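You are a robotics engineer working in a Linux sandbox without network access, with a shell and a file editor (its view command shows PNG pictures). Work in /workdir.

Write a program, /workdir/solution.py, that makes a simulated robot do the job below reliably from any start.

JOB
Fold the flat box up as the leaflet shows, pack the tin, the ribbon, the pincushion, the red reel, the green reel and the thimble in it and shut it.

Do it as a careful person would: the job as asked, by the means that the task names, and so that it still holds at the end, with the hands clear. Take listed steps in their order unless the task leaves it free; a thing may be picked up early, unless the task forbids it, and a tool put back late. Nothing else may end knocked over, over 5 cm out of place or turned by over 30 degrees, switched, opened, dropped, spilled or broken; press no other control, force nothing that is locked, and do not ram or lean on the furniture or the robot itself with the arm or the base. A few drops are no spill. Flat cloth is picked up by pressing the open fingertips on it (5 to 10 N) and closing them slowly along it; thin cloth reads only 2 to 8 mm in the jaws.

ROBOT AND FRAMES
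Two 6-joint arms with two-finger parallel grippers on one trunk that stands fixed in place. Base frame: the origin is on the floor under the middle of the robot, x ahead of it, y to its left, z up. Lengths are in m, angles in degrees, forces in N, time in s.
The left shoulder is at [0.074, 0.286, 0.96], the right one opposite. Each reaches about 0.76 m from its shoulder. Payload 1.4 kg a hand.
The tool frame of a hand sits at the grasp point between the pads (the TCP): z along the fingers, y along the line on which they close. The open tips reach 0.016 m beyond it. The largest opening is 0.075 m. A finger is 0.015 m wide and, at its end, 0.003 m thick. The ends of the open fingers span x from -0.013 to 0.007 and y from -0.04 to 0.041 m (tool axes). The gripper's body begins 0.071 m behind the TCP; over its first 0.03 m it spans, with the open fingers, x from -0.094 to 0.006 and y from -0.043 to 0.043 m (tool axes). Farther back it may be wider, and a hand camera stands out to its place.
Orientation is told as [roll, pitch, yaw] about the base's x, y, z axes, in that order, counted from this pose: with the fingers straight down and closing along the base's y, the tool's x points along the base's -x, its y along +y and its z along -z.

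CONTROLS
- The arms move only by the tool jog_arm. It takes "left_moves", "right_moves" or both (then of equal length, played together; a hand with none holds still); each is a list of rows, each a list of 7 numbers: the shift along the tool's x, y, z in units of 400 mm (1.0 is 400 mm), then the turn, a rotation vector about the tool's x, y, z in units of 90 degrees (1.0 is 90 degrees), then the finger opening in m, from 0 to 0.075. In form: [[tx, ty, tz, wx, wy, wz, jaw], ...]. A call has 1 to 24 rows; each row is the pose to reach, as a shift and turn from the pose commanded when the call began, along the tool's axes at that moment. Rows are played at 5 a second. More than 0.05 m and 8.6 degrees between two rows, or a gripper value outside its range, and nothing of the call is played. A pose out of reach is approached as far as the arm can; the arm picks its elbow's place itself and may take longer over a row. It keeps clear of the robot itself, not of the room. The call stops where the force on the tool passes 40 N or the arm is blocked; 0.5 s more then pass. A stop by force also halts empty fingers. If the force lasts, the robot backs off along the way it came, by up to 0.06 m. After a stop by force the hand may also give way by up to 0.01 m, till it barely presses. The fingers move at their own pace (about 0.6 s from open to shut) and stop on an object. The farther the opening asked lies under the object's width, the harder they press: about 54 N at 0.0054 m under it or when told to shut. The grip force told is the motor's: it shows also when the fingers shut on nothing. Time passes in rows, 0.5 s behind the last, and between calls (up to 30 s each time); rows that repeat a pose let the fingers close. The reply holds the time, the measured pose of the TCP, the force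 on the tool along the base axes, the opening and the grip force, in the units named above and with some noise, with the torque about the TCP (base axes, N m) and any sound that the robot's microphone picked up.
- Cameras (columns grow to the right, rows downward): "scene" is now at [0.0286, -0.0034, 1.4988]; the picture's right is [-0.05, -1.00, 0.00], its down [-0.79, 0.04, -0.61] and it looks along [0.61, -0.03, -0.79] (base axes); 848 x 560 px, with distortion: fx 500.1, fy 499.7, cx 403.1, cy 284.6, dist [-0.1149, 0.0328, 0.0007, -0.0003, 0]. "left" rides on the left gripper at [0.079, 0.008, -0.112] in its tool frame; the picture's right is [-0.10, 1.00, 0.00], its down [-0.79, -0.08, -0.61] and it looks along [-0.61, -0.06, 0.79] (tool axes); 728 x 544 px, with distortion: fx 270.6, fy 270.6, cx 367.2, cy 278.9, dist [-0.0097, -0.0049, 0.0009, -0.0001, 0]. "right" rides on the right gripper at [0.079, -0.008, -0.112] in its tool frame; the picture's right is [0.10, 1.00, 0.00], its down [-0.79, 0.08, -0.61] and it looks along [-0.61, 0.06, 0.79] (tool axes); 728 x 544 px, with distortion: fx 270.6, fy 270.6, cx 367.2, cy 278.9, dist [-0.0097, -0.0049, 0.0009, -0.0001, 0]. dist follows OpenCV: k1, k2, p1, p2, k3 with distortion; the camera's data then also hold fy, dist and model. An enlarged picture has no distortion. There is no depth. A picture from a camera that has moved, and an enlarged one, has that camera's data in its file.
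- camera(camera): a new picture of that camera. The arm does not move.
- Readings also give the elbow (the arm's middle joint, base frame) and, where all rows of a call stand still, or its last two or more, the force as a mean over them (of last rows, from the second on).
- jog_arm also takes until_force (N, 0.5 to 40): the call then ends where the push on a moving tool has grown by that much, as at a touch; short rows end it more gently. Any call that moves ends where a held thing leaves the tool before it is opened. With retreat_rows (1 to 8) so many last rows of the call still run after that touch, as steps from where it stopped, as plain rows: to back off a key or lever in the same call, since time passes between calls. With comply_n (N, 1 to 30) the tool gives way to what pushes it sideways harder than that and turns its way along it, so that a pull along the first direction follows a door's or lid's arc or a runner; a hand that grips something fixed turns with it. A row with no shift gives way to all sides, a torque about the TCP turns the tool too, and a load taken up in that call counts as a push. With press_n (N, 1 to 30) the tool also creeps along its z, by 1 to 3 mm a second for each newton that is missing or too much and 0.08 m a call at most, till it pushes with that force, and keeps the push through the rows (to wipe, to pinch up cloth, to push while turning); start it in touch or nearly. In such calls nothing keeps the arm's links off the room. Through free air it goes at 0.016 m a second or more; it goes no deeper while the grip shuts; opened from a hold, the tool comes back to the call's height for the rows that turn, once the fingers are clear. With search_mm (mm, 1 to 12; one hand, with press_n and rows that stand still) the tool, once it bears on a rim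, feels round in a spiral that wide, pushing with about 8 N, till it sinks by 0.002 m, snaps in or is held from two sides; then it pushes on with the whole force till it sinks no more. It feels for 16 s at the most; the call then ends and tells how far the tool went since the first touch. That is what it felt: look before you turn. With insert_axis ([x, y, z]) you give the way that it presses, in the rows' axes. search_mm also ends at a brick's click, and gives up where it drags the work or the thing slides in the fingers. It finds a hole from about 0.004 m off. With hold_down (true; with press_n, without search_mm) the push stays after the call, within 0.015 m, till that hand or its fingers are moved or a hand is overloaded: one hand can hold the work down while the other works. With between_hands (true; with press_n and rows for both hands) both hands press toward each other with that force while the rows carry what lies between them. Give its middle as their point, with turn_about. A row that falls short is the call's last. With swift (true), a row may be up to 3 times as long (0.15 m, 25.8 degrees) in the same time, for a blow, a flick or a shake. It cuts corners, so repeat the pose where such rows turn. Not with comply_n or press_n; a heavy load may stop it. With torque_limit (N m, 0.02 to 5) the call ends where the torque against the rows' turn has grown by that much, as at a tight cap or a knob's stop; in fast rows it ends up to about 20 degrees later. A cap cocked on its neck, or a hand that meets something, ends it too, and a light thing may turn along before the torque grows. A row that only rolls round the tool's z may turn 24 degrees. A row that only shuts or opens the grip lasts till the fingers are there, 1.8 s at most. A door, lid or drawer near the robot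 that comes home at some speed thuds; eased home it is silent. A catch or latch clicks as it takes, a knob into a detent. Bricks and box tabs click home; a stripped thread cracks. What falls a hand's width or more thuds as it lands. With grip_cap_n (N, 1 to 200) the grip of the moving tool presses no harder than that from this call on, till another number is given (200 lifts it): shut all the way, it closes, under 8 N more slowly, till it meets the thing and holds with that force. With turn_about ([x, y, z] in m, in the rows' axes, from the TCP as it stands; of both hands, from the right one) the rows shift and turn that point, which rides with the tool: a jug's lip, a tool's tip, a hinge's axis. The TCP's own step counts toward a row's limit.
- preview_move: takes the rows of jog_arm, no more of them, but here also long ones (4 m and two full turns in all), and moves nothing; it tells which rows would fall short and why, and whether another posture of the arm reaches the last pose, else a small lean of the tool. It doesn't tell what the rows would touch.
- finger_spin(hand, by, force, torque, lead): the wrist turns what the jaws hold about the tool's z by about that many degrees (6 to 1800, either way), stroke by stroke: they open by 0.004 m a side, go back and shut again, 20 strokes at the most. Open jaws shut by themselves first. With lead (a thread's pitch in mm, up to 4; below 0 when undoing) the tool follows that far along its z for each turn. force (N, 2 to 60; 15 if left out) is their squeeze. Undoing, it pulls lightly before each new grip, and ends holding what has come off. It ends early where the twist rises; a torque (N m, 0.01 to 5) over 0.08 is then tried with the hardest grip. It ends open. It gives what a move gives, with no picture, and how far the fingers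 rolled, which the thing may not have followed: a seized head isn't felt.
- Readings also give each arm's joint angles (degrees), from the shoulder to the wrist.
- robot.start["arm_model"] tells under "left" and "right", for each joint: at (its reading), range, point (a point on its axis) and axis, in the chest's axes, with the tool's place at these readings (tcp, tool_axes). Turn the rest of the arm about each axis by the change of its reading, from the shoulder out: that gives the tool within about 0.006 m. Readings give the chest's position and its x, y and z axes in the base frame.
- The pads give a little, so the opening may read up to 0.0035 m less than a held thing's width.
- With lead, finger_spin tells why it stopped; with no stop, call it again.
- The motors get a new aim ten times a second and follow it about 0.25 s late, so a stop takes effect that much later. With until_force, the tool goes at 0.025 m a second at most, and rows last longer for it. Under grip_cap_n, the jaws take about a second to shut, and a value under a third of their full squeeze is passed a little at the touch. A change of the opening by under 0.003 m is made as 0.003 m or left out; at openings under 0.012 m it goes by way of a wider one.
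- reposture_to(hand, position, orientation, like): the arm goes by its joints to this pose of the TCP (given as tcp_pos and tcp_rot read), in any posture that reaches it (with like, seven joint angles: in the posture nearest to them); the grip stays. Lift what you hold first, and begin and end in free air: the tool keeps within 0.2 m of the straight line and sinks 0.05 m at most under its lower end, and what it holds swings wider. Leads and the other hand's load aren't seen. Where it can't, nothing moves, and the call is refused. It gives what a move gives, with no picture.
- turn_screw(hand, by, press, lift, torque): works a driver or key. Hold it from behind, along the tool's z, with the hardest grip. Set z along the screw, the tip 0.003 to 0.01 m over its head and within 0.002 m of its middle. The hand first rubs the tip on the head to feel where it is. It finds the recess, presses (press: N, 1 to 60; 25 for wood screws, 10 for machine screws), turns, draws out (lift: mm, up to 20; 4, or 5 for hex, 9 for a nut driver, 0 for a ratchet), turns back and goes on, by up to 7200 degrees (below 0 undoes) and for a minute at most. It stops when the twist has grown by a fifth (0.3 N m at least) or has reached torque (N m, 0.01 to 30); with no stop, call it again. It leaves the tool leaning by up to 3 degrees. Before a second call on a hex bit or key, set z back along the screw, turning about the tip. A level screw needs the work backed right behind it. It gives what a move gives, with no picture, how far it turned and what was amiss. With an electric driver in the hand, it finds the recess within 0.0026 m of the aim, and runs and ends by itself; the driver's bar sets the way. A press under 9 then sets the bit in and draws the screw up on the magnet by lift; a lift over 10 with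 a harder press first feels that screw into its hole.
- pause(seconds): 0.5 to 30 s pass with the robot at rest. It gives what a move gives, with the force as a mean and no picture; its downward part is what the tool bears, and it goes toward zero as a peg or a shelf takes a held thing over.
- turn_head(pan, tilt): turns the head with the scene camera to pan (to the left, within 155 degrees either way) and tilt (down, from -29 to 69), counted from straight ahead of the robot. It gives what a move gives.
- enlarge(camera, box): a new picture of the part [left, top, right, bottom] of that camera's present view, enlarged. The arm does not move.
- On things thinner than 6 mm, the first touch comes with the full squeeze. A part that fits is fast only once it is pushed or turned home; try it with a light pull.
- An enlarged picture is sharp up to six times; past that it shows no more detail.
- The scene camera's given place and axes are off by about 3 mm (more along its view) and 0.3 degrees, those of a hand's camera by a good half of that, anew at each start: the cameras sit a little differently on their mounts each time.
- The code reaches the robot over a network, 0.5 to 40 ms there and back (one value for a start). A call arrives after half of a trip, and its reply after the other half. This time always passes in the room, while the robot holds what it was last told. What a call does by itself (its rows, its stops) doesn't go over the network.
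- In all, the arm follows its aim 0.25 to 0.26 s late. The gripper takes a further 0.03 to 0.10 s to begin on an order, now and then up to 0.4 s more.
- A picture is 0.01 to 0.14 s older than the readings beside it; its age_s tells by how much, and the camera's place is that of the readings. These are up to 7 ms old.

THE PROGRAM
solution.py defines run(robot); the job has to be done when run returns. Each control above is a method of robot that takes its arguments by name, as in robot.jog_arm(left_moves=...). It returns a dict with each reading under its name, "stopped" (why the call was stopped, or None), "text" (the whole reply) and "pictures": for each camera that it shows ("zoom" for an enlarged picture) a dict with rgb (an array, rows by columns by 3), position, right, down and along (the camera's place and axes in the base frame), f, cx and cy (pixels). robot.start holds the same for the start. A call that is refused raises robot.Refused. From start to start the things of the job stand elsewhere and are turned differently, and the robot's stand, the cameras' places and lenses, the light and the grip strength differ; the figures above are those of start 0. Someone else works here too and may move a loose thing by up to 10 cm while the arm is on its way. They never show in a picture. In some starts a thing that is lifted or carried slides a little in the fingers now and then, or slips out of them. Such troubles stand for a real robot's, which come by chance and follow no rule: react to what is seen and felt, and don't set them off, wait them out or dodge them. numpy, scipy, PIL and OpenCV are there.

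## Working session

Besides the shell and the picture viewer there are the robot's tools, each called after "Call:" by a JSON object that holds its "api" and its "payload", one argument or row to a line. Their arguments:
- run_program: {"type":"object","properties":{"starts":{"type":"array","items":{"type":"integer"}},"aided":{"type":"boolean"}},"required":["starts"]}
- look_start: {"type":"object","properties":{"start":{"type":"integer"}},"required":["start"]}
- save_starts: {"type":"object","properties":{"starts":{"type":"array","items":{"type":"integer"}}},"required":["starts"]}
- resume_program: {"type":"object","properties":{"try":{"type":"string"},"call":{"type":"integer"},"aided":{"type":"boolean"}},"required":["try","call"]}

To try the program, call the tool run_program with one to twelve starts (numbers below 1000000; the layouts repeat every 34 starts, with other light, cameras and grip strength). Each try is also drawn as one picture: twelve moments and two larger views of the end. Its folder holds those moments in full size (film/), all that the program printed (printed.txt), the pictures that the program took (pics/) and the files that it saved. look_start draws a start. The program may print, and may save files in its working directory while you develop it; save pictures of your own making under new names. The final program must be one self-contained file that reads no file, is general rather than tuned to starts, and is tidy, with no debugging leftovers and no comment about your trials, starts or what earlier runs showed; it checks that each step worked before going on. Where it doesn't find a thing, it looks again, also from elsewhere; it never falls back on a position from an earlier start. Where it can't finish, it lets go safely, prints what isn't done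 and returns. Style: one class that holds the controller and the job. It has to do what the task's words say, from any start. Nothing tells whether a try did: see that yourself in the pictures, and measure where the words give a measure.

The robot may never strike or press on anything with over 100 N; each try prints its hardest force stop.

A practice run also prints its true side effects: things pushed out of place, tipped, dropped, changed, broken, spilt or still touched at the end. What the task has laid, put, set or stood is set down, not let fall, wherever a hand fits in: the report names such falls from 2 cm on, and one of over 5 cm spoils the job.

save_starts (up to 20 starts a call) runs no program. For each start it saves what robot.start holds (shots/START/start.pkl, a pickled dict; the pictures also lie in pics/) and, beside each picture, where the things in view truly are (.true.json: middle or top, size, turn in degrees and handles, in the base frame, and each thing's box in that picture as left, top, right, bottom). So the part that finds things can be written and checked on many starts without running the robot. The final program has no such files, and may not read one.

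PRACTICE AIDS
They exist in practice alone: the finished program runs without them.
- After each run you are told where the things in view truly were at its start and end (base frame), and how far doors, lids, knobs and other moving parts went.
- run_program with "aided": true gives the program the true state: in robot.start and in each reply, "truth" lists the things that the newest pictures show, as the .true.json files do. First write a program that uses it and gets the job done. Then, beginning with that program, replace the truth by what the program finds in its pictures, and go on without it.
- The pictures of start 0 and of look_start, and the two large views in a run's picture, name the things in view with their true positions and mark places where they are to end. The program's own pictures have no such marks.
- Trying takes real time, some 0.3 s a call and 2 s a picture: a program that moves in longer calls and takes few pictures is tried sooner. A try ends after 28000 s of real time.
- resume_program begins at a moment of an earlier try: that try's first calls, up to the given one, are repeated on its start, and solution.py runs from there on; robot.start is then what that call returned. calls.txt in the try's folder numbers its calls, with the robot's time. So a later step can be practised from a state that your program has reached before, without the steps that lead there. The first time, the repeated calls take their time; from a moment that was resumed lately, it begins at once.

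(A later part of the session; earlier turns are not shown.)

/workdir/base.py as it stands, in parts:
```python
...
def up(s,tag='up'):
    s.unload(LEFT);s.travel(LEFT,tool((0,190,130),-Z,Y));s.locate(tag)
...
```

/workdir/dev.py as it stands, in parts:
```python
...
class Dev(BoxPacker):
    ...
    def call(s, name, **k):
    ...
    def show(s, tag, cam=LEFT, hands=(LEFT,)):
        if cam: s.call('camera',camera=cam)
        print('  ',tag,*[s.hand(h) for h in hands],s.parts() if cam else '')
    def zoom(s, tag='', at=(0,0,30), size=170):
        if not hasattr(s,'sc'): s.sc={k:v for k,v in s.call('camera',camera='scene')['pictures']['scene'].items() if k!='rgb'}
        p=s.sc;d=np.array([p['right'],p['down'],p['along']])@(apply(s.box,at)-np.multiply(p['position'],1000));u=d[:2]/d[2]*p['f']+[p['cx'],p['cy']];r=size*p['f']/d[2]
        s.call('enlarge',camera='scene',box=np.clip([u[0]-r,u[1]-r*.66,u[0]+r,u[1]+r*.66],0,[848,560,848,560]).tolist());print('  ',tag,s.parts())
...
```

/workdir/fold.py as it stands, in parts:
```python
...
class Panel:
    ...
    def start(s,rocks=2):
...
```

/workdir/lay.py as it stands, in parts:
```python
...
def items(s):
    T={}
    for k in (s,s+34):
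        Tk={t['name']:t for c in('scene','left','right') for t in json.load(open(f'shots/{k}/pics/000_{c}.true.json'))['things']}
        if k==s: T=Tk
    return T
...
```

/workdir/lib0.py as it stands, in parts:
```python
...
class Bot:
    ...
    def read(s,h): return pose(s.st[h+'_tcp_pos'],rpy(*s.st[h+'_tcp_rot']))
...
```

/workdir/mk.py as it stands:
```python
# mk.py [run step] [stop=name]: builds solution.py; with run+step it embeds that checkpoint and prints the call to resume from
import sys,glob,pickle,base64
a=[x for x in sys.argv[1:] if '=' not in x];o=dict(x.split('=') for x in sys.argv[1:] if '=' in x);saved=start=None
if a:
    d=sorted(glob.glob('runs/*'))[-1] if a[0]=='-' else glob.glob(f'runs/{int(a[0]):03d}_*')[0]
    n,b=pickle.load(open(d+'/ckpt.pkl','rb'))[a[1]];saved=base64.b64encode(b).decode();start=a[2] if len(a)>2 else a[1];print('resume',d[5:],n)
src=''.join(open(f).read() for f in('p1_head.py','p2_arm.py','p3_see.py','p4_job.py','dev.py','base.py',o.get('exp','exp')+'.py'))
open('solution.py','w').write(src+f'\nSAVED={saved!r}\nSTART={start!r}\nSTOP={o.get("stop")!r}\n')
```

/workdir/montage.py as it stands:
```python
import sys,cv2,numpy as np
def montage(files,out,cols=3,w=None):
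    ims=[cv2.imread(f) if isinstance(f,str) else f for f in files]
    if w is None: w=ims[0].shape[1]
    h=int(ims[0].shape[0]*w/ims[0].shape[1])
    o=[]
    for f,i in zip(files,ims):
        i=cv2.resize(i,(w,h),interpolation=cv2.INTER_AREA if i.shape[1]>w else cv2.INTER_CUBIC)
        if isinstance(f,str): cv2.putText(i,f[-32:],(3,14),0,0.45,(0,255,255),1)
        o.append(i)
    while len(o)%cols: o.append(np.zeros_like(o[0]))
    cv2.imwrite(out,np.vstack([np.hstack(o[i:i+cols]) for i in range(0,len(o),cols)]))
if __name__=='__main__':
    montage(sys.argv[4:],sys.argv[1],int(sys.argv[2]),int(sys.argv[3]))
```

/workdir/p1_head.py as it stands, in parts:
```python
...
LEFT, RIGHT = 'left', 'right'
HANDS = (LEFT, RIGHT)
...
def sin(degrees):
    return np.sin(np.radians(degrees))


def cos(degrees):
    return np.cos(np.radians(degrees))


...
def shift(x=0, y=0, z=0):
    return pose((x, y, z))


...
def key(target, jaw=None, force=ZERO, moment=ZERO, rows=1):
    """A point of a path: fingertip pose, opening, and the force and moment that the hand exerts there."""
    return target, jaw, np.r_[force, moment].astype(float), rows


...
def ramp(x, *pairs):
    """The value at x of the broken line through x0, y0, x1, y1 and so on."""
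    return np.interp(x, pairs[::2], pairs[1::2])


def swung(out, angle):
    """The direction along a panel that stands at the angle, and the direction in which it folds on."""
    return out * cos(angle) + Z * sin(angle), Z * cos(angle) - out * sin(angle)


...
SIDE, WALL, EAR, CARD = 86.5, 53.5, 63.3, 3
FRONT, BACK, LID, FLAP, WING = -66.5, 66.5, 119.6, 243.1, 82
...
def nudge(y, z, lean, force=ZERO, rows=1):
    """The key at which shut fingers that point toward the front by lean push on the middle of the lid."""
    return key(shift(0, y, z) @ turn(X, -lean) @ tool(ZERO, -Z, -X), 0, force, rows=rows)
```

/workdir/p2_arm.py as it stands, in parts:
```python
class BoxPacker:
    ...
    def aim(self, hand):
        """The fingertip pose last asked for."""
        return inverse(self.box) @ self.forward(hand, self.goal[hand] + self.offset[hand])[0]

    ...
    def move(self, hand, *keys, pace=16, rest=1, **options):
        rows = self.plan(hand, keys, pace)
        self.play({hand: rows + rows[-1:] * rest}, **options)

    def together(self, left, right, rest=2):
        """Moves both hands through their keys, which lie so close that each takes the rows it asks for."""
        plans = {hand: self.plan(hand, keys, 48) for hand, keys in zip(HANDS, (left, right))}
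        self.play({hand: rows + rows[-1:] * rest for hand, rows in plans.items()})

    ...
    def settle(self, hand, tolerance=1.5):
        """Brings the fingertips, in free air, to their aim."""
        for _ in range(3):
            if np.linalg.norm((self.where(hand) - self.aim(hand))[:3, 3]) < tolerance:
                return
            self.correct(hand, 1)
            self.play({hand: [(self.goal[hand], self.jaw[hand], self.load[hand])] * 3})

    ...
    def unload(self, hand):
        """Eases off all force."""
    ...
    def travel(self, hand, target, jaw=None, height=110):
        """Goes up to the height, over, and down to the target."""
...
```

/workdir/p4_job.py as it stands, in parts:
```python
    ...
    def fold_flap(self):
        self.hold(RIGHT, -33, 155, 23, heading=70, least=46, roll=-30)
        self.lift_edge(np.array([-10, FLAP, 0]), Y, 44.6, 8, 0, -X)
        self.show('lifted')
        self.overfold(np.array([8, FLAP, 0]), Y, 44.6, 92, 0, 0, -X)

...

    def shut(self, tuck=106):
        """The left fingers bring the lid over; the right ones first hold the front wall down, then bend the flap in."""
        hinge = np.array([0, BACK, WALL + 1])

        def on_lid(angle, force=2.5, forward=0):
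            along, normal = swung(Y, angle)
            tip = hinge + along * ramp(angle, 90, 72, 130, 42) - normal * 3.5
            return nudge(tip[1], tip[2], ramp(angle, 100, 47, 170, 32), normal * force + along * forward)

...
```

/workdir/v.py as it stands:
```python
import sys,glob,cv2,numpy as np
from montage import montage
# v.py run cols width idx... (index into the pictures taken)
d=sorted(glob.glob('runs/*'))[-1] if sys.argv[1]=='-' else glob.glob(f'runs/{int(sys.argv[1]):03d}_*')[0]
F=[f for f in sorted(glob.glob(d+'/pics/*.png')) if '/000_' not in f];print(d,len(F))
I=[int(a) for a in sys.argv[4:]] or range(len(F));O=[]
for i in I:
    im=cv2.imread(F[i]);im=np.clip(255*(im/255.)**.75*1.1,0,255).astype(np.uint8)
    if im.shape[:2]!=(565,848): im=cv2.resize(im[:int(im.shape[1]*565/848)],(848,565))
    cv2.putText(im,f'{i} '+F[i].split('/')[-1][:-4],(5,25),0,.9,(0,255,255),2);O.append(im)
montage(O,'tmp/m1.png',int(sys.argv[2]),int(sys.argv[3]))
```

```bash
cd /workdir; python3 - <<'E'
s=open('p4_job.py').read()
s=s.replace("Y, 44.6, 92, 0, 0, -X)","Y, 44.6, 121, 0, 0, -X)")
i=s.index('    def shut(self, tuck=106):')
s=s[:i]+'''    def shut(self, rest=66, tuck=106):
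        """One left finger brings the lid over and the other backs the box up. The right fingers first hold
        the front wall down, then bend the flap in."""
        hinge, jaw = np.array([0, BACK, WALL + 1]), 73

        def on_lid(angle, force=2.2, backing=0, clear=0):
            along, normal = swung(Y, angle)
            upper = hinge + along * ramp(angle, 90, 72, 130, 60) - normal * (2.5 + clear)
            lean = min(49, np.degrees(np.arccos(np.clip((BACK + 3.5 + clear - upper[1]) / jaw, 0, 1))))
            half = (Y * cos(lean) - Z * sin(lean)) * jaw / 2
            return key(shift(*upper + half) @ nudge(0, 0, lean)[0], jaw, normal * force - Y * backing,
                       np.cross(half, -normal * force - Y * backing))

        def on_flap(angle, bend, clear=0):
            along, normal = swung(Y, angle + bend)
            tip = hinge + swung(Y, angle)[0] * (FLAP - LID) + along * 30 - normal * (3.5 + clear)
            return nudge(tip[1], tip[2], -48, normal * max(0, bend - rest) * 0.11)
        self.travel(RIGHT, nudge(-58, 70, -50)[0], 0)
        self.settle(RIGHT)
        self.move(RIGHT, nudge(-58, 57, -50, rows=2), nudge(-58, 57, -50, -10 * Z + 2 * Y, rows=4))
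        self.travel(LEFT, shift(y=120, z=-10) @ on_lid(72)[0], jaw)
        self.move(LEFT, key(shift(y=50) @ on_lid(72)[0]), *[on_lid(angle) for angle in np.linspace(72, 141, 13)])
        self.show('half', RIGHT, HANDS)
        self.move(RIGHT, nudge(-64, 66, -50, rows=4), nudge(-108, 90, -50), nudge(-98, 135, -48), on_flap(141, rest, 18))
        self.settle(RIGHT, 2.5)
        self.zoom()
        self.move(RIGHT, on_flap(141, rest, 8))

        def both(path):
            self.together([on_lid(angle, ramp(bend, rest, 2.2, 86, 1.2, 106, 2.6), 0.085 * (bend - rest)) for angle, bend in path],
                          [on_flap(angle, bend) for angle, bend in path])
        both(np.linspace((141, rest), (145, 88), 8))
        self.show('bent', RIGHT, HANDS)
        both(np.linspace((145, 88), (151, tuck), 8))
        self.show('bent', RIGHT, HANDS)
        self.zoom()
        both(np.linspace((151, tuck), (169, tuck - 2), 10))
        self.show('in', RIGHT, HANDS)
        self.zoom()
        self.together([on_lid(169, 3)[:3] + (5,)], [nudge(-72, 64, -48, rows=5)])
        self.move(RIGHT, nudge(-95, 105, -40))
        self.show('let go', RIGHT, HANDS)
        self.move(LEFT, on_lid(169, 0, 0, 5)[:3] + (3,), key(shift(y=70, z=80) @ self.aim(LEFT)))
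        self.show('left off', RIGHT, HANDS)
        self.move(RIGHT, nudge(-42, 100, -22), nudge(-42, 80, -22, -2 * Z, 3), nudge(-48, 57, -22, -3 * Z, 6), rest=5)
        self.show('pressed', RIGHT, HANDS)
        self.unload(RIGHT)
        self.move(RIGHT, key(shift(z=15) @ self.aim(RIGHT), rows=4), key(shift(y=-60, z=60) @ self.aim(RIGHT)))
        self.show('free', RIGHT, HANDS)
        for _ in range(2):
            self.call('pause', seconds=30)
            self.show('later', RIGHT, ())
'''
open('p4_job.py','w').write(s)
E
python3 mk.py 52 flap && python3 dry.py
```

```text
resume 052_start19 519
  flap     cmd 68/521 slip 10/535 cplate 35/533 hands 42/537 low 26/527/r far 534/563 card 1/519/r:unload<travel 
  back     cmd 54/588 slip 65/571 cplate 51/569 hands 80/571 low 26/569/r far 526/593 card -3/575/r:grip<pinch 
  shut     cmd 16/625:together<both slip 26/629 cplate 104/603 hands 58/625 low 64/613/l far 527/629 card 18/629/r !!
  fin      cmd 158/653 slip 157/653 cplate 97/653 hands 175/653 low 149/653/l far 505/655 card 103/653/r 
```

```bash
cd /workdir && sed -i 's/ramp(angle, 90, 72, 130, 60)/ramp(angle, 90, 72, 130, 60, 150, 58, 169, 52)/' p4_job.py && python3 mk.py 52 flap && python3 dry.py @626| tail -5
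```

```text
resume 052_start19 519
626 8 [18, 30, 30] [(0, 8), (0, 8)]
626 9 [18, 30, 30] [(0, 8), (0, 8)]
626 10 [18, 30, 30] [(0, 8), (0, 8)]
  shut     cmd 18/625:together<both slip 30/625 cplate 104/603 hands 61/625 low 48/629/l far 527/638 card 18/629/r !!
  fin      cmd 167/653 slip 166/653 cplate 97/653 hands 184/653 low 128/653/l far 505/655 card 103/653/r 
```

```bash
cd /workdir && python3 - <<'E'
s=open('p4_job.py').read()
s=s.replace("return key(shift(*upper + half) @ nudge(0, 0, lean)[0], jaw,","return key(shift(*upper + half - 12 * X) @ nudge(0, 0, lean)[0], jaw,")
s=s.replace("            return nudge(tip[1], tip[2], -48, normal * max(0, bend - rest) * 0.11)","            return key(shift(*tip + 10 * X) @ nudge(0, 0, -48)[0], 0, normal * max(0, bend - rest) * 0.11)")
open('p4_job.py','w').write(s)
E
python3 mk.py 52 flap && python3 dry.py | tail -2
```

```text
resume 052_start19 519
  shut     cmd 24/625:together<both slip 37/625 cplate 104/603 hands 64/625 low 48/629/l far 520/609 card 18/629/r 
  fin      cmd 168/653 slip 167/653 cplate 97/653 hands 185/653 low 128/653/l far 493/655 card 103/653/r 
```

Call:
{"api": "resume_program", "payload": {
  "try": "052_start19",
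  "call": 519,
  "aided": true
}}

```text
start 19: the program ran to its end; ended at 761 s after 155 calls; force stops 0; side effects: none; picture: runs/056_start19/film.png
truly, at the start (base frame, m): flat box middle [0.356, 0.097, 0.741], turned -3.0 degrees; tin middle [0.455, -0.147, 0.75], turned -59.0 degrees; flat box inside top [0.356, 0.099, 0.743], turned -3.0 degrees; ribbon middle [0.536, -0.123, 0.75], turned -149.0 degrees; pincushion middle [0.611, -0.041, 0.754], turned -13.0 degrees; red reel middle [0.578, -0.215, 0.755], turned -128.0 degrees; green reel middle [0.695, -0.074, 0.755], turned -25.0 degrees; thimble middle [0.322, -0.168, 0.751], turned -140.0 degrees; flat box left side middle [0.243, 0.103, 0.741], turned to -0.0 degrees (shut 90.0, open 0.0); flat box back wall middle [0.361, 0.19, 0.741], turned to -0.0 degrees (shut 90.0, open 0.0); flat box left back ear middle [0.249, 0.196, 0.741], turned to 0.0 degrees (shut 90.0, open 0.0); flat box front wall middle [0.351, 0.004, 0.741], turned to -0.0 degrees (shut 90.0, open 0.0); flat box left front ear middle [0.238, 0.011, 0.741], turned to -0.0 degrees (shut 90.0, open 0.0); flat box wall top middle [0.349, -0.026, 0.741], turned to -0.0 degrees (shut 90.0, open 0.0); flat box right side middle [0.469, 0.091, 0.741], turned to -0.0 degrees (shut 90.0, open 0.0); flat box inner wall middle [0.347, -0.055, 0.741], turned to -0.0 degrees (shut 90.0, open 0.0)
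truly, at the end (base frame, m): flat box middle [0.426, 0.102, 0.741], turned 1.0 degrees; tin middle [0.455, -0.147, 0.75], turned -59.0 degrees; flat box inside top [0.426, 0.104, 0.743], turned 1.0 degrees; ribbon middle [0.536, -0.123, 0.75], turned -149.0 degrees; pincushion middle [0.611, -0.041, 0.754], turned -13.0 degrees; red reel middle [0.578, -0.215, 0.755], turned -128.0 degrees; green reel middle [0.695, -0.074, 0.755], turned -25.0 degrees; thimble middle [0.322, -0.168, 0.751], turned -140.0 degrees; flat box left lid wing middle [0.345, 0.175, 0.845], turned to 95.1 degrees (shut 90.0, open 0.0); flat box lid middle [0.425, 0.196, 0.844], turned to 45.0 degrees (shut 90.0, open 0.0); flat box lid flap middle [0.425, 0.168, 0.908], turned to 74.9 degrees (shut 90.0, open 0.0); flat box back wall middle [0.425, 0.185, 0.762], turned to 50.6 degrees (shut 90.0, open 0.0); flat box left back ear middle [0.369, 0.164, 0.767], turned to 89.7 degrees (shut 90.0, open 0.0); flat box right lid wing middle [0.505, 0.178, 0.845], turned to 96.7 degrees (shut 90.0, open 0.0); taped thread box middle [0.06, 0.846, 0.917], turned 0.0 degrees; taped thread box middle [0.06, 0.846, 0.954], turned 2.0 degrees
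truly, parts that move: flat box left side turns from 90 (shut) to 0 (open) degrees: -0 at the start, -0 to 91.4 on the way, 91.4 at the end; flat box back wall turns from 90 (shut) to 0 (open) degrees: -0 at the start, -0 to 90.6 on the way, 50.6 at the end; flat box left back ear turns from 90 (shut) to 0 (open) degrees: 0 at the start, 0 to 91.8 on the way, 89.7 at the end; flat box front wall turns from 90 (shut) to 0 (open) degrees: -0 at the start, -0 to 90.4 on the way, 89.5 at the end; flat box left front ear turns from 90 (shut) to 0 (open) degrees: -0 at the start, -0 to 89.9 on the way, 89.6 at the end; flat box wall top turns from 90 (shut) to 0 (open) degrees: -0 at the start, -0 to 80.9 on the way, 80.4 at the end; flat box right side turns from 90 (shut) to 0 (open) degrees: -0 at the start, -0 to 88.8 on the way, 88.8 at the end; flat box inner wall turns from 90 (shut) to 0 (open) degrees: -0 at the start, -0 to 100.1 on the way, 98.7 at the end
-7,7) w50.2 f(-5,-2,1) lf=35 llw=95 lbe=90 rlw=97 rbe=87 ls=91 rs=89 iw=99 box(1,1,2 y0 t0)
   over l(5,217,18.3) e(-3,4,-10) w30.1 f(4,5,1) lf=120 llw=95 rlw=97 lbe=90 rbe=87 ls=91 rs=89 iw=99 box(1,1,2 y0 t0)
   up llw=95 lbe=90 lf=66 rlw=97 rbe=87 ls=91 rs=89 iw=99 box(1,1,2 y0 t0)
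# back 576 t610
   under l(-2,214,48.4) e(-2,2,-2) w0.0 f(6,5,-1) r(-10,-68,21.4) e(0,-0,-1) w8.6 f(4,4,1) iw=100 fw=90 wt=80 lfe=90 l=4 lf=66 ls=91 llw=95 rlw=97 box(1,5,15 y0 t12)
   back l(-2,66,53.6) e(-2,-2,7) w0.0 f(1,10,3) r(-15,-70,16.6) e(-5,-7,-5) w8.6 f(4,3,15) iw=100 fw=90 wt=81 bw=91 lfe=90 l=5 lbe=92 rbe=92 ls=91 box(2,-2,1 y-1 t0)
   back wt=80 lf=67 iw=99 fw=90 lfe=90 llw=95 ls=91 rlw=97 box(7,3,1 y-1 t0)
# shut 611 t646
   half l(-16,48,64.6) e(-4,1,-1) w73.0 f(-0,2,3) r(-6,-58,47.7) e(-6,-0,-9) w0.0 f(-0,0,11) wt=80 iw=99 fw=90 l=49 bw=90 lf=67 lbe=90 llw=95 rbe=92 ls=91 box(-0,0,1 y0 t0)
    lf=67 l=48 bw=90 lbe=90 llw=95 rbe=92 wt=80 ls=91 box(0,-4,1 y0 t0)
   bent l(-15,42,62.7) e(-3,-3,-1) w73.0 f(5,4,-1) r(9,-59,103.6) e(-1,-3,0) w0.0 f(-1,-4,3) lf=96 l=54 bw=90 lbe=90 wt=80 llw=95 rbe=92 iw=99 box(0,-4,1 y0 t0)
   bent l(-14,39,60.7) e(-2,-4,1) w73.0 f(5,5,1) r(9,-51,85.9) e(-1,1,-0) w0.0 f(1,-4,3) lf=124 l=57 wt=80 bw=90 lbe=90 iw=99 fw=90 llw=95 box(1,-4,1 y0 t0)
    lf=124 l=57 wt=80 bw=90 lbe=90 iw=99 fw=90 llw=95 box(1,-4,1 y0 t0)
   in l(-14,38,46.4) e(-2,-5,4) w73.3 f(0,3,7) r(10,-50,54.6) e(0,6,7) w0.0 f(0,-1,2) lf=130 wt=80 bw=90 iw=99 fw=90 l=71 lbe=90 lfe=90 box(1,-4,1 y0 t0)
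    lf=130 wt=80 bw=90 iw=99 fw=90 l=71 lbe=90 lfe=90 box(1,-4,1 y0 t0)
   let go l(-15,44,39.9) e(-3,1,-2) w73.3 f(-0,-1,4) r(1,-93,105.2) e(1,2,0) w0.0 f(-1,-0,-3) bw=87 lbe=90 l=82 wt=80 lf=94 rbe=89 llw=95 fw=90 box(0,-4,1 y0 t0)
   left off l(-12,116,119.2) e(-0,3,-3) w73.0 f(-0,-0,-2) r(0,-94,104.7) e(0,1,-0) w0.0 f(-2,-1,-2) wt=80 l=45 iw=99 fw=90 lf=75 lfe=90 llw=95 rlw=97 box(5,-33,1 y2 t0)
   pressed l(-13,116,120.4) e(-1,3,-2) w73.0 f(-1,-2,-2) r(-6,-54,46.1) e(-6,-6,-11) w0.0 f(0,1,2) wt=80 iw=99 fw=90 l=45 lfe=90 ls=91 lf=75 lbe=90 box(5,-33,1 y2 t0)
   free l(-12,116,120.9) e(-0,3,-1) w73.0 f(-0,-1,-2) r(-2,-110,111.1) e(-2,-2,-6) w0.0 f(5,4,-1) l=45 wt=80 iw=99 fw=90 lf=75 lfe=90 llw=95 rlw=97 box(5,-33,1 y2 t0)
   later l=45 wt=80 lf=75 iw=99 fw=90 lfe=90 llw=95 rlw=97 box(5,-33,1 y2 t0)
   later l=45 wt=80 lf=75 iw=99 fw=90 lfe=90 llw=95 rlw=97 box(5,-33,1 y2 t0)
# fin 669 t754
    llw=95 l=45 lf=75 bw=51 lbe=90 rlw=97 box(5,-33,1 y2 t0)
# end 674 t761
```

```bash
cd /workdir; python3 - <<'E'
s=open('p4_job.py').read()
s=s.replace("def shut(self, rest=66, tuck=106):","def shut(self, rest=66, tuck=91):")
s=s.replace("(141, rest), (145, 88), 8","(141, rest), (146, 82), 8").replace("(145, 88), (151, tuck), 8","(146, 82), (153, tuck), 8").replace("(151, tuck), (169, tuck - 2), 10","(153, tuck), (167, tuck), 10")
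i=s.index("        self.together([on_lid(169, 3)")
j=s.index("        self.unload(RIGHT)\n        self.move(RIGHT, key(shift(z=15)")
s=s[:i]+'''        self.together([on_lid(168, 3.5)[:3] + (5,)], [nudge(-78, 66, -48, rows=5)])
        self.move(RIGHT, nudge(-105, 105, -40))
        self.show('let go', RIGHT, HANDS)
        self.move(RIGHT, nudge(-44, 100, -35), nudge(-44, 80, -35, -2 * Z, 3), nudge(-48, 56, -35, -5 * Z, 6), rest=5)
        self.show('pressed', RIGHT, HANDS)
        self.move(LEFT, key(shift(y=12, z=8) @ self.aim(LEFT), rows=4), key(shift(y=70, z=80) @ self.aim(LEFT)))
        self.show('left off', RIGHT, HANDS)
'''+s[j:]
open('p4_job.py','w').write(s)
E
python3 mk.py 56 shut && python3 dry.py
```

```text
resume 056_start19 611
  shut     cmd 42/635 slip 35/648 cplate 105/611 hands 53/648 low 49/643/l far 526/651 
  fin      cmd 173/663 slip 169/663 cplate 97/663 hands 187/663 low 129/663/l far 504/665 
```

Call:
{"api": "resume_program", "payload": {
  "try": "056_start19",
  "call": 611,
  "aided": true
}}

```text
start 19: the program ran to its end; ended at 760 s after 63 calls; force stops 0; side effects: none; picture: runs/057_start19/film.png
truly, at the start (base frame, m): flat box middle [0.356, 0.097, 0.741], turned -3.0 degrees; tin middle [0.455, -0.147, 0.75], turned -59.0 degrees; flat box inside top [0.356, 0.099, 0.743], turned -3.0 degrees; ribbon middle [0.536, -0.123, 0.75], turned -149.0 degrees; pincushion middle [0.611, -0.041, 0.754], turned -13.0 degrees; red reel middle [0.578, -0.215, 0.755], turned -128.0 degrees; green reel middle [0.695, -0.074, 0.755], turned -25.0 degrees; thimble middle [0.322, -0.168, 0.751], turned -140.0 degrees; flat box left side middle [0.243, 0.103, 0.741], turned to -0.0 degrees (shut 90.0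, open 0.0); flat box back wall middle [0.361, 0.19, 0.741], turned to -0.0 degrees (shut 90.0, open 0.0); flat box left back ear middle [0.249, 0.196, 0.741], turned to 0.0 degrees (shut 90.0, open 0.0); flat box front wall middle [0.351, 0.004, 0.741], turned to -0.0 degrees (shut 90.0, open 0.0); flat box left front ear middle [0.238, 0.011, 0.741], turned to -0.0 degrees (shut 90.0, open 0.0); flat box wall top middle [0.349, -0.026, 0.741], turned to -0.0 degrees (shut 90.0, open 0.0); flat box right side middle [0.469, 0.091, 0.741], turned to -0.0 degrees (shut 90.0, open 0.0); flat box inner wall middle [0.347, -0.055, 0.741], turned to -0.0 degrees (shut 90.0, open 0.0)
truly, at the end (base frame, m): flat box middle [0.422, 0.135, 0.741], turned -1.0 degrees; tin middle [0.455, -0.147, 0.75], turned -59.0 degrees; flat box inside top [0.422, 0.137, 0.743], turned -1.0 degrees; ribbon middle [0.536, -0.123, 0.75], turned -149.0 degrees; pincushion middle [0.611, -0.041, 0.754], turned -13.0 degrees; red reel middle [0.578, -0.215, 0.755], turned -128.0 degrees; green reel middle [0.695, -0.074, 0.755], turned -25.0 degrees; thimble middle [0.322, -0.168, 0.751], turned -140.0 degrees; flat box left back ear middle [0.366, 0.199, 0.767], turned to 89.5 degrees (shut 90.0, open 0.0); flat box back wall middle [0.423, 0.202, 0.768], turned to 87.8 degrees (shut 90.0, open 0.0); flat box left lid wing middle [0.342, 0.141, 0.771], turned to 95.0 degrees (shut 90.0, open 0.0); taped thread box middle [0.06, 0.846, 0.917], turned 0.0 degrees; flat box left side middle [0.336, 0.136, 0.768], turned to 91.4 degrees (shut 90.0, open 0.0); taped thread box middle [0.06, 0.846, 0.954], turned 2.0 degrees; flat box lid middle [0.422, 0.142, 0.791], turned to 95.2 degrees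 (shut 90.0, open 0.0)
truly, parts that move: flat box left side turns from 90 (shut) to 0 (open) degrees: -0 at the start, -0 to 91.4 on the way, 91.4 at the end; flat box back wall turns from 90 (shut) to 0 (open) degrees: -0 at the start, -0 to 90.6 on the way, 87.8 at the end; flat box left back ear turns from 90 (shut) to 0 (open) degrees: 0 at the start, 0 to 91.8 on the way, 89.5 at the end; flat box front wall turns from 90 (shut) to 0 (open) degrees: -0 at the start, -0 to 90.4 on the way, 89.6 at the end; flat box left front ear turns from 90 (shut) to 0 (open) degrees: -0 at the start, -0 to 90 on the way, 89.6 at the end; flat box wall top turns from 90 (shut) to 0 (open) degrees: -0 at the start, -0 to 80.9 on the way, 80.3 at the end; flat box right side turns from 90 (shut) to 0 (open) degrees: -0 at the start, -0 to 89.8 on the way, 89.8 at the end; flat box inner wall turns from 90 (shut) to 0 (open) degrees: -0 at the start, -0 to 100.1 on the way, 98.8 at the end
# shut 611 t646
   half l(-17,47,65.6) e(-5,1,-0) w73.0 f(-0,2,3) r(-8,-59,48.2) e(-8,-1,-9) w0.0 f(0,-0,12) wt=80 iw=99 fw=90 l=49 bw=90 lf=67 lbe=90 llw=95 rbe=92 ls=91 box(-0,0,1 y0 t0)
    lf=67 l=48 bw=90 lbe=90 llw=95 rbe=92 wt=80 ls=91 rlw=97 box(0,-2,1 y0 t0)
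   bent l(-15,42,62.2) e(-3,-2,-1) w73.0 f(3,3,-1) r(10,-59,107.8) e(-0,-0,4) w0.0 f(0,-2,4) lf=86 l=55 bw=90 lbe=90 wt=80 llw=95 iw=99 fw=90 box(0,-3,1 y0 t0)
   bent l(-15,42,55.7) e(-3,-1,-2) w73.0 f(3,4,1) r(10,-60,88.9) e(-0,0,4) w0.0 f(1,-2,3) lf=95 bw=86 l=68 wt=80 lbe=90 iw=99 fw=90 llw=95 ls=91 box(0,-2,1 y0 t0)
    lf=95 bw=86 l=68 wt=80 lbe=90 iw=99 fw=90 llw=95 ls=91 box(0,-2,1 y0 t0)
   in l(-16,42,46.8) e(-4,-1,2) w73.3 f(-1,2,5) r(10,-61,55.4) e(-0,2,2) w0.0 f(0,-2,2) wt=80 lf=105 bw=86 iw=99 fw=90 l=76 lbe=90 lfe=90 llw=95 box(0,-2,1 y0 t0)
    wt=80 lf=105 bw=86 iw=99 fw=90 l=76 lbe=90 lfe=90 llw=95 box(0,-2,1 y0 t0)
   let go l(-15,44,40.7) e(-3,1,-3) w73.3 f(0,-0,6) r(1,-102,106.1) e(1,3,1) w0.0 f(-1,0,-3) bw=87 l=81 lbe=90 wt=80 lf=94 llw=95 ls=91 fw=90 iw=99 box(0,-1,1 y0 t0)
   pressed l(-15,50,31.7) e(-3,7,-12) w73.0 f(-0,0,2) r(-4,-53,48.3) e(-4,-5,-8) w0.0 f(1,1,6) wt=80 bw=88 iw=99 lf=84 fw=90 lbe=90 l=95 lfe=90 llw=95 box(-0,0,1 y0 t0)
   left off l(-12,113,122.1) e(0,0,-1) w73.0 f(-1,-1,-2) r(-4,-53,48.2) e(-4,-5,-8) w0.0 f(1,0,6) wt=80 iw=99 lf=84 fw=90 l=95 lfe=90 llw=95 ls=91 rlw=96 box(-0,0,1 y0 t0)
   free l(-12,113,122.7) e(-0,0,-1) w73.0 f(0,0,-2) r(-2,-110,110.6) e(-2,-2,-5) w0.0 f(5,4,-0) wt=80 fw=90 iw=99 lf=84 lfe=90 bw=88 lbe=90 l=95 llw=95 ls=91 box(-0,0,1 y0 t0)
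   later wt=80 fw=90 iw=99 lf=84 lfe=90 bw=88 lbe=90 l=95 llw=95 ls=91 box(-0,0,1 y0 t0)
   later wt=80 fw=90 iw=99 lf=84 lfe=90 bw=88 lbe=90 l=95 llw=95 ls=91 box(-0,0,1 y0 t0)
# fin 669 t753
    lbe=90 bw=88 llw=95 ls=91 l=95 box(-0,0,1 y0 t0)
# end 674 t760
```

```bash
cd /workdir; cp p4_job.py old/p4_run57.py; python3 v.py - 3 520 3 4 5 6 10 14
```

```text
runs/057_start19 16
```

View /workdir/tmp/m1.png

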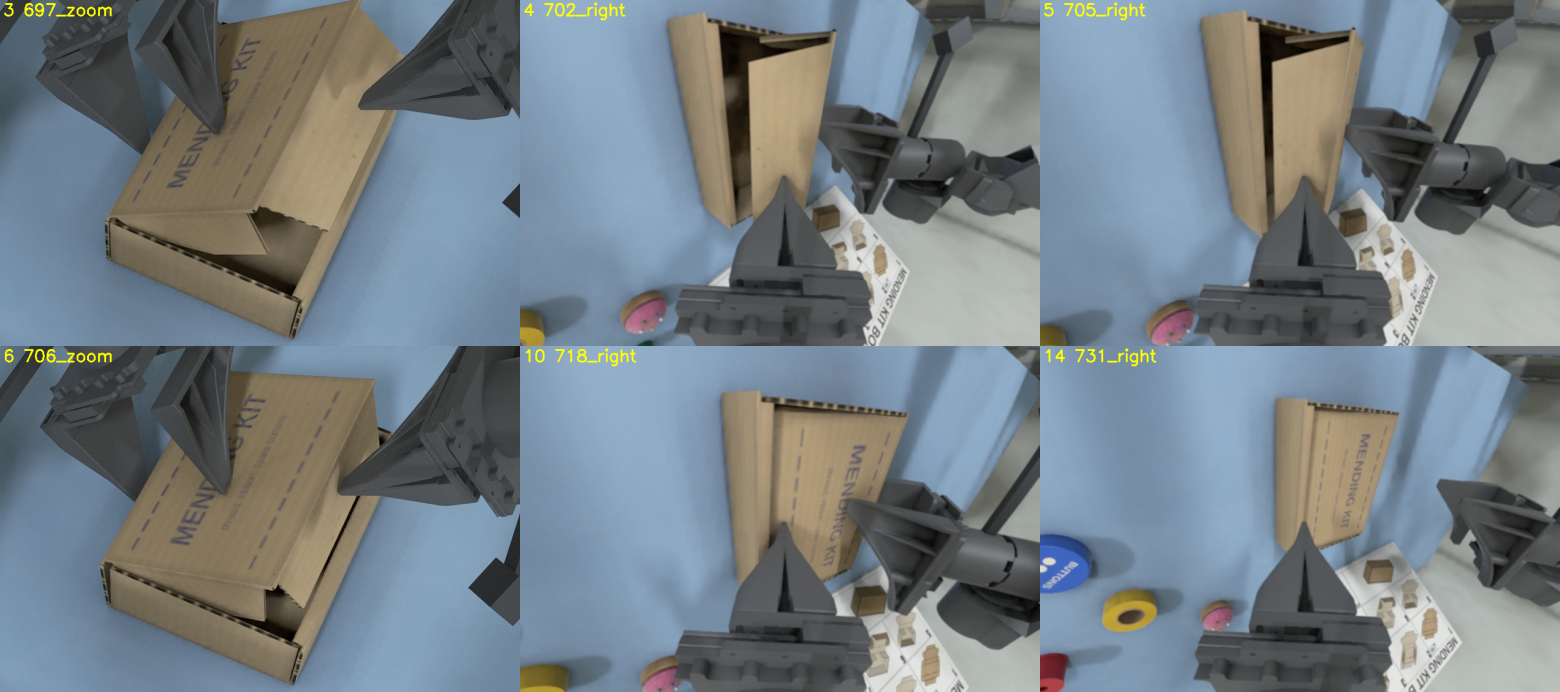

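```bash
cd /workdir; cat cal0.py | head -70; cat model0.py | head -40; python3 - <<'E'
import pickle,json,glob
s=pickle.load(open('shots/19/start.pkl','rb'));print(s.keys());print({k:(v if k!='rgb' else v.shape) for k,v in s['pictures']['left'].items()})
L=pickle.load(open('runs/057_start19/log.pkl','rb'));print({k:(v if k!='rgb' else v.shape) for k,v in L[-1]['pic'].items()});print(L[-1]['truth'][:3])
E
ls shots; ls runs/*/log.pkl | wc -l
```

```text
exec(open('lib0.py').read());exec(open('model0.py').read())
from scipy.ndimage import map_coordinates as mc
def samples(step=0.003):
    P=[];N=[]
    for a,b in zip(OUT,np.roll(OUT,-1,0)):
        l=np.linalg.norm(b-a)
        if l<0.008: continue
        t=(b-a)/l;n=np.array([t[1],-t[0]])
        for s in np.arange(0.002,l-0.002,step):
            p=a+s*t
            if 85<abs(p[0])*1000<91 and abs(p[1])<0.125: continue
            P.append(p);N.append(n)
    return np.array(P),np.array(N)
def fit(p,B,T,dbg=None):
    rgb=p['rgb'].astype(np.float32);g=cv2.GaussianBlur(rgb,(0,0),0.8)
    s=g.sum(2)+15;c=(g[...,0]-g[...,2])/s
    lin=g[...,2]-g[...,0]
    P,N=samples();N3=np.c_[N,0*N[:,0]]@B[:3,:3].T
    for rng in (40,25,12,6,3,3):
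        P3=np.c_[P,0*N[:,0]]@B[:3,:3].T+B[:3,3]
        front=((T[:3,3]-P3)*N3).sum(1)>0
        P3[:,2]+=np.where(front,-0.0015,0.0015)
        uv=project(p,P3,T);tg=project(p,P3+1e-3*np.cross([0,0,1],N3),T)-uv
        n=np.c_[tg[:,1],-tg[:,0]];n/=np.linalg.norm(n,axis=1)[:,None]
        n*=np.sign((n*(project(p,P3+1e-3*N3,T)-uv)).sum(1))[:,None]
        o=np.arange(-rng-3,rng+3.01,0.5);S=uv[:,None]+o[None,:,None]*n[:,None]
        v=mc(c,[S[...,1],S[...,0]],order=1,cval=0);b=mc(g[...,2],[S[...,1],S[...,0]],order=1)
        sc=np.minimum(v[:,:-12],0.08)+np.minimum(-v[:,12:],0.08);ok=(v[:,:-12]>0.04)&(v[:,12:]<-0.04)
        d=(v[:,5:-7]-v[:,7:-5])*ok;k=d.argmax(1);good=d.max(1)>0.02
        off=o[6:-6][k]
        J=np.stack([((project(p,P3,T@twist(np.eye(6)[i]*1e-5))-uv)*n).sum(1)/1e-5 for i in range(6)],1)[good];off=off[good]
        x=np.zeros(6)
        for it in range(10):
            r=off-J@x;w=1/(1+(r/(rng/5))**2);x=np.linalg.solve((J.T*w)@J,(J.T*w)@off)
        T=T@twist(x)
    if dbg:
        im=p['rgb'][...,::-1].copy()
        for u,gd in zip(project(p,P3,T),good): cv2.circle(im,tuple(np.round(u*16).astype(int)),12,(0,255,0) if gd else (0,0,255),-1,cv2.LINE_AA,4)
        cv2.imwrite(dbg,im)
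    return T,good.sum(),np.median(np.abs(r))
if __name__=='__main__':
    L=pickle.load(open('runs/005_start0/log.pkl','rb'));st=pickle.load(open('shots/0/start.pkl','rb'))
    B=pose([0.498,0.106,0.7415],Rz(1.1))
    K={h:Kin(st['arm_model'][h],np.array([0,0,0.96])) for h in('left','right')}
    np.set_printoptions(precision=1)
    for i,l in enumerate(L):
        if l['tag']!='cal':continue
        h=l['cam'];p=l['pic'];C=campose(p);M=pose(l['st'][h+'_tcp_pos'],rpy(*l['st'][h+'_tcp_rot']));q=joints(l['st'],h)
        F=K[h].fk(q);X=np.linalg.inv(F)@C
        T,n,r=fit(p,B,C,f'tmp/f{i}.png');Tt=T@np.linalg.inv(X)
        q2,e=K[h].ik(Tt,q)
        print(h[0],n,round(r,2),'fk',(F-M)[:3,3]*1000,'tcp err',(Tt-F)[:3,3]*1000,np.degrees(logr(Tt[:3,:3]@F[:3,:3].T)),'dq',np.degrees(q2-q))
HALF=dict(
 base=[(0,-66.5),(86.5,-66.5),(86.5,66.5),(0,66.5)],
)
OUT_R=[(0,-177),(28.5,-177),(32.8,-180),(62.8,-180),(66,-177),(81.2,-177),(83.7,-120.8),(88,-120.5),(88,-71.5),(86.5,-66.5),(86.5,-63.5),(90,-63.5),(90,-123),(128,-123),(138.2,-103),(138.2,-64),(140,-64),(140,64),(138.2,64),(138.2,103),(128,123),(90,123),(90,63.5),(86.5,63.5),(87,120.5),(83,120.5),(83,126.3),(92,128.3),(100,133.5),(109,143.5),(118.5,158),(127.6,176),(127.6,218.7),(83.3,237),(83,243.5),(77.3,243.8),(65.5,287.7),(0,287.7)]
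OUT=np.array(OUT_R+[(-x,y) for x,y in OUT_R[::-1]])/1000
def project(p,P,T=None):
    if T is None: T=campose(p)
    d=(P-T[:3,3])@T[:3,:3]
    x=d[...,0]/d[...,2];y=d[...,1]/d[...,2]
    if p.get('dist') is not None:
        k1,k2,p1,p2,k3=p['dist'];r=x*x+y*y;g=1+k1*r+k2*r*r+k3*r**3
        x,y=x*g+2*p1*x*y+p2*(r+2*x*x),y*g+p1*(r+2*y*y)+2*p2*x*y
    return np.stack([p['f']*x+p['cx'],p.get('fy',p['f'])*y+p['cy']],-1)
def campose(p):
    return pose(p['position'],Rot.from_matrix(np.array([p['right'],p['down'],p['along']]).T).as_matrix())
def twist(v): return pose(v[:3],rotv(v[3:6]))
class Kin:
    def __init__(s,m,chest):
        k=[0,1,3,4,5,6]
        s.q0=np.radians(m['at'])[k];s.lim=np.radians(m['range'])[k]
        s.pt=np.array(m['point'])[k]+chest;a=np.array(m['axis'])[k];s.ax=a/np.linalg.norm(a,axis=1)[:,None]
        s.T0=pose(np.array(m['tcp'])+chest,Rot.from_matrix(np.array(m['tool_axes']).T).as_matrix())
    def fk(s,q,full=False):
        T=np.eye(4);P=[];A=[]
        for p,a,d in zip(s.pt,s.ax,q-s.q0):
            P.append(T[:3,:3]@p+T[:3,3]);A.append(T[:3,:3]@a)
            R=cv2.Rodrigues(a*d)[0];T=T@pose(p-R@p,R)
        T=T@s.T0
        return (T,np.array(P),np.array(A)) if full else T
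    def jac(s,q):
        T,P,A=s.fk(q,True)
        return T,np.vstack([np.cross(A,T[:3,3]-P).T,A.T])
    def ik(s,G,q,n=30):
        q=np.array(q,float)
        for i in range(n):
            T,J=s.jac(q);e=np.r_[G[:3,3]-T[:3,3],cv2.Rodrigues(G[:3,:3]@T[:3,:3].T)[0].ravel()]
            if np.abs(e).max()<2e-5:break
            W=np.array([1,1,1,.2,.2,.2]);Jw=J*W[:,None]
            d=np.linalg.solve(Jw.T@Jw+1e-5*np.eye(6),Jw.T@(e*W))
            q=q+d*min(1,0.5/np.abs(d).max())
dict_keys(['stopped', 'text', 'clock', 'left_tcp_pos', 'left_tcp_rot', 'left_contact_force', 'left_moment', 'left_grip_width', 'left_finger_force', 'left_joint angles', 'left_elbow', 'right_tcp_pos', 'right_tcp_rot', 'right_contact_force', 'right_moment', 'right_grip_width', 'right_finger_force', 'right_joint angles', 'right_elbow', 'chest position', 'chest axes', 'head pan, tilt', 'pictures', 'arm_model'])
{'position': array([0.2331, 0.1226, 1.0626]), 'right': array([ 0.1168,  0.9931, -0.0106]), 'down': array([ 0.7871, -0.086 ,  0.6108]), 'along': array([ 0.6056, -0.0796, -0.7918]), 'f': 270.6, 'cx': 367.2, 'cy': 278.9, 'fy': 270.6, 'dist': array([-0.0097, -0.0049,  0.0009, -0.0001,  0.    ]), 'model': 'radial', 'age_s': 0.032, 'rgb': (544, 728, 3)}
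{'position': array([0.0122, 0.0272, 1.4872]), 'right': array([ 0.4231, -0.9061,  0.    ]), 'down': array([-0.8006, -0.3738, -0.4683]), 'along': array([ 0.4243,  0.1981, -0.8836]), 'f': 2043.7, 'cx': 233.2, 'cy': 364.7, 'age_s': 0.033, 'rgb': (565, 848, 3)}
[{'name': 'flat box', 'centre': [0.422, 0.135, 0.741], 'size': [0.173, 0.133, 0.003], 'yaw': -1.0, 'tilt': 0, 'foot_top_z': [0.74, 0.743]}, {'name': 'tin', 'centre': [0.455, -0.147, 0.75], 'size': [0.048, 0.048, 0.02], 'yaw': -59.0, 'tilt': 0, 'foot_top_z': [0.74, 0.76]}, {'name': 'ribbon', 'centre': [0.536, -0.123, 0.75], 'size': [0.046, 0.046, 0.02], 'yaw': -149.0, 'tilt': 0, 'foot_top_z': [0.74, 0.76]}]
0
1
10
11
12
13
14
15
16
17
18
19
2
3
34
35
36
37
38
39
4
40
41
42
43
44
45
46
47
48
49
5
50
51
52
53
6
7
8
9
53
```

```bash
cd /workdir && python3 - <<'E'
import json,glob,pickle,cv2,numpy as np
from montage import montage
O=[]
for n in range(20):
    f=glob.glob(f'shots/{n}/pics/*scene.true.json')[0];T=json.load(open(f));T=T if isinstance(T,list) else T.get('things',T)
    s=pickle.load(open(f'shots/{n}/start.pkl','rb'))
    b=[t for t in T if t['name']=='flat box'][0]
    print(n,b['centre'],b['size'],b['yaw'],[ (t['name'][:3],t['size'][0],t['size'][2]) for t in T if t['name'] in('tin','ribbon','pincushion','red reel','thimble')] if n<3 else len(set(str(t.get('size')) for t in T if t['name'] in('tin','ribbon','pincushion','red reel','thimble'))),[t['name'] for t in T if 'flat box' not in t['name'] and t['name'] not in('tin','ribbon','pincushion','red reel','green reel','thimble') and 'goal' not in t['name']],s['head pan, tilt'],np.round(s['chest position'],3))
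    O.append(s['pictures']['scene']['rgb'][...,::-1].copy())
montage(O,'tmp/m1.png',5,400)
E
```

```text
0 [0.498, 0.106, 0.741] [0.173, 0.133, 0.003] 1.0 [('tin', 0.048, 0.02), ('rib', 0.046, 0.02), ('pin', 0.046, 0.028), ('red', 0.032, 0.03), ('thi', 0.02, 0.023)] [] [-2.6, 52.5] [0.   0.   0.96]
1 [0.425, 0.167, 0.741] [0.173, 0.133, 0.003] -37.0 [('tin', 0.048, 0.02), ('rib', 0.046, 0.02), ('pin', 0.046, 0.028), ('red', 0.032, 0.03), ('thi', 0.02, 0.023)] [] [16.5, 68.8] [-0.   -0.    0.96]
2 [0.399, 0.187, 0.741] [0.173, 0.133, 0.003] -29.0 [('tin', 0.048, 0.02), ('rib', 0.046, 0.02), ('pin', 0.046, 0.028), ('red', 0.032, 0.03), ('thi', 0.02, 0.023)] [] [-2.2, 58.2] [ 0.   -0.    0.96]
3 [0.461, 0.24, 0.741] [0.173, 0.133, 0.003] 45.0 5 [] [16.8, 63.8] [0.   0.   0.96]
4 [0.366, 0.056, 0.741] [0.173, 0.133, 0.003] 6.0 5 [] [-4.7, 62.1] [0.   0.   0.96]
5 [0.407, 0.174, 0.741] [0.173, 0.133, 0.003] -27.0 5 [] [1.2, 62.1] [ 0.   -0.    0.96]
6 [0.442, 0.18, 0.741] [0.173, 0.133, 0.003] -13.0 5 [] [-2.8, 58.3] [0.   0.   0.96]
7 [0.314, 0.131, 0.741] [0.173, 0.133, 0.003] -22.0 5 [] [0.9, 61.0] [ 0.   -0.    0.96]
8 [0.423, 0.067, 0.741] [0.173, 0.133, 0.003] 0.0 5 [] [-13.3, 59.0] [-0.    0.    0.96]
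9 [0.342, 0.133, 0.741] [0.173, 0.133, 0.003] 21.0 5 [] [0.5, 63.4] [0.   0.   0.96]
10 [0.382, 0.175, 0.741] [0.173, 0.133, 0.003] -12.0 5 [] [-2.2, 59.9] [-0.    0.    0.96]
11 [0.438, 0.22, 0.741] [0.173, 0.133, 0.003] -23.0 5 [] [5.8, 60.7] [-0.    0.    0.96]
12 [0.418, 0.2, 0.741] [0.173, 0.133, 0.003] 18.0 5 [] [21.1, 55.3] [ 0.   -0.    0.96]
13 [0.478, 0.24, 0.741] [0.173, 0.133, 0.003] 47.0 5 [] [9.9, 57.1] [-0.   -0.    0.96]
14 [0.336, 0.217, 0.741] [0.173, 0.133, 0.003] 138.0 5 [] [16.8, 59.4] [-0.    0.    0.96]
15 [0.41, 0.162, 0.741] [0.173, 0.133, 0.003] 17.0 5 [] [0.6, 57.6] [0.   0.   0.96]
16 [0.52, 0.267, 0.741] [0.173, 0.133, 0.003] 23.0 5 [] [20.8, 60.8] [ 0.   -0.    0.96]
17 [0.357, 0.23, 0.741] [0.173, 0.133, 0.003] 51.0 5 [] [5.0, 62.0] [-0.   -0.    0.96]
18 [0.461, 0.174, 0.741] [0.173, 0.133, 0.003] 27.0 5 [] [-7.0, 58.8] [-0.   -0.    0.96]
19 [0.356, 0.097, 0.741] [0.173, 0.133, 0.003] -3.0 5 [] [-11.1, 61.2] [-0.    0.    0.96]
```

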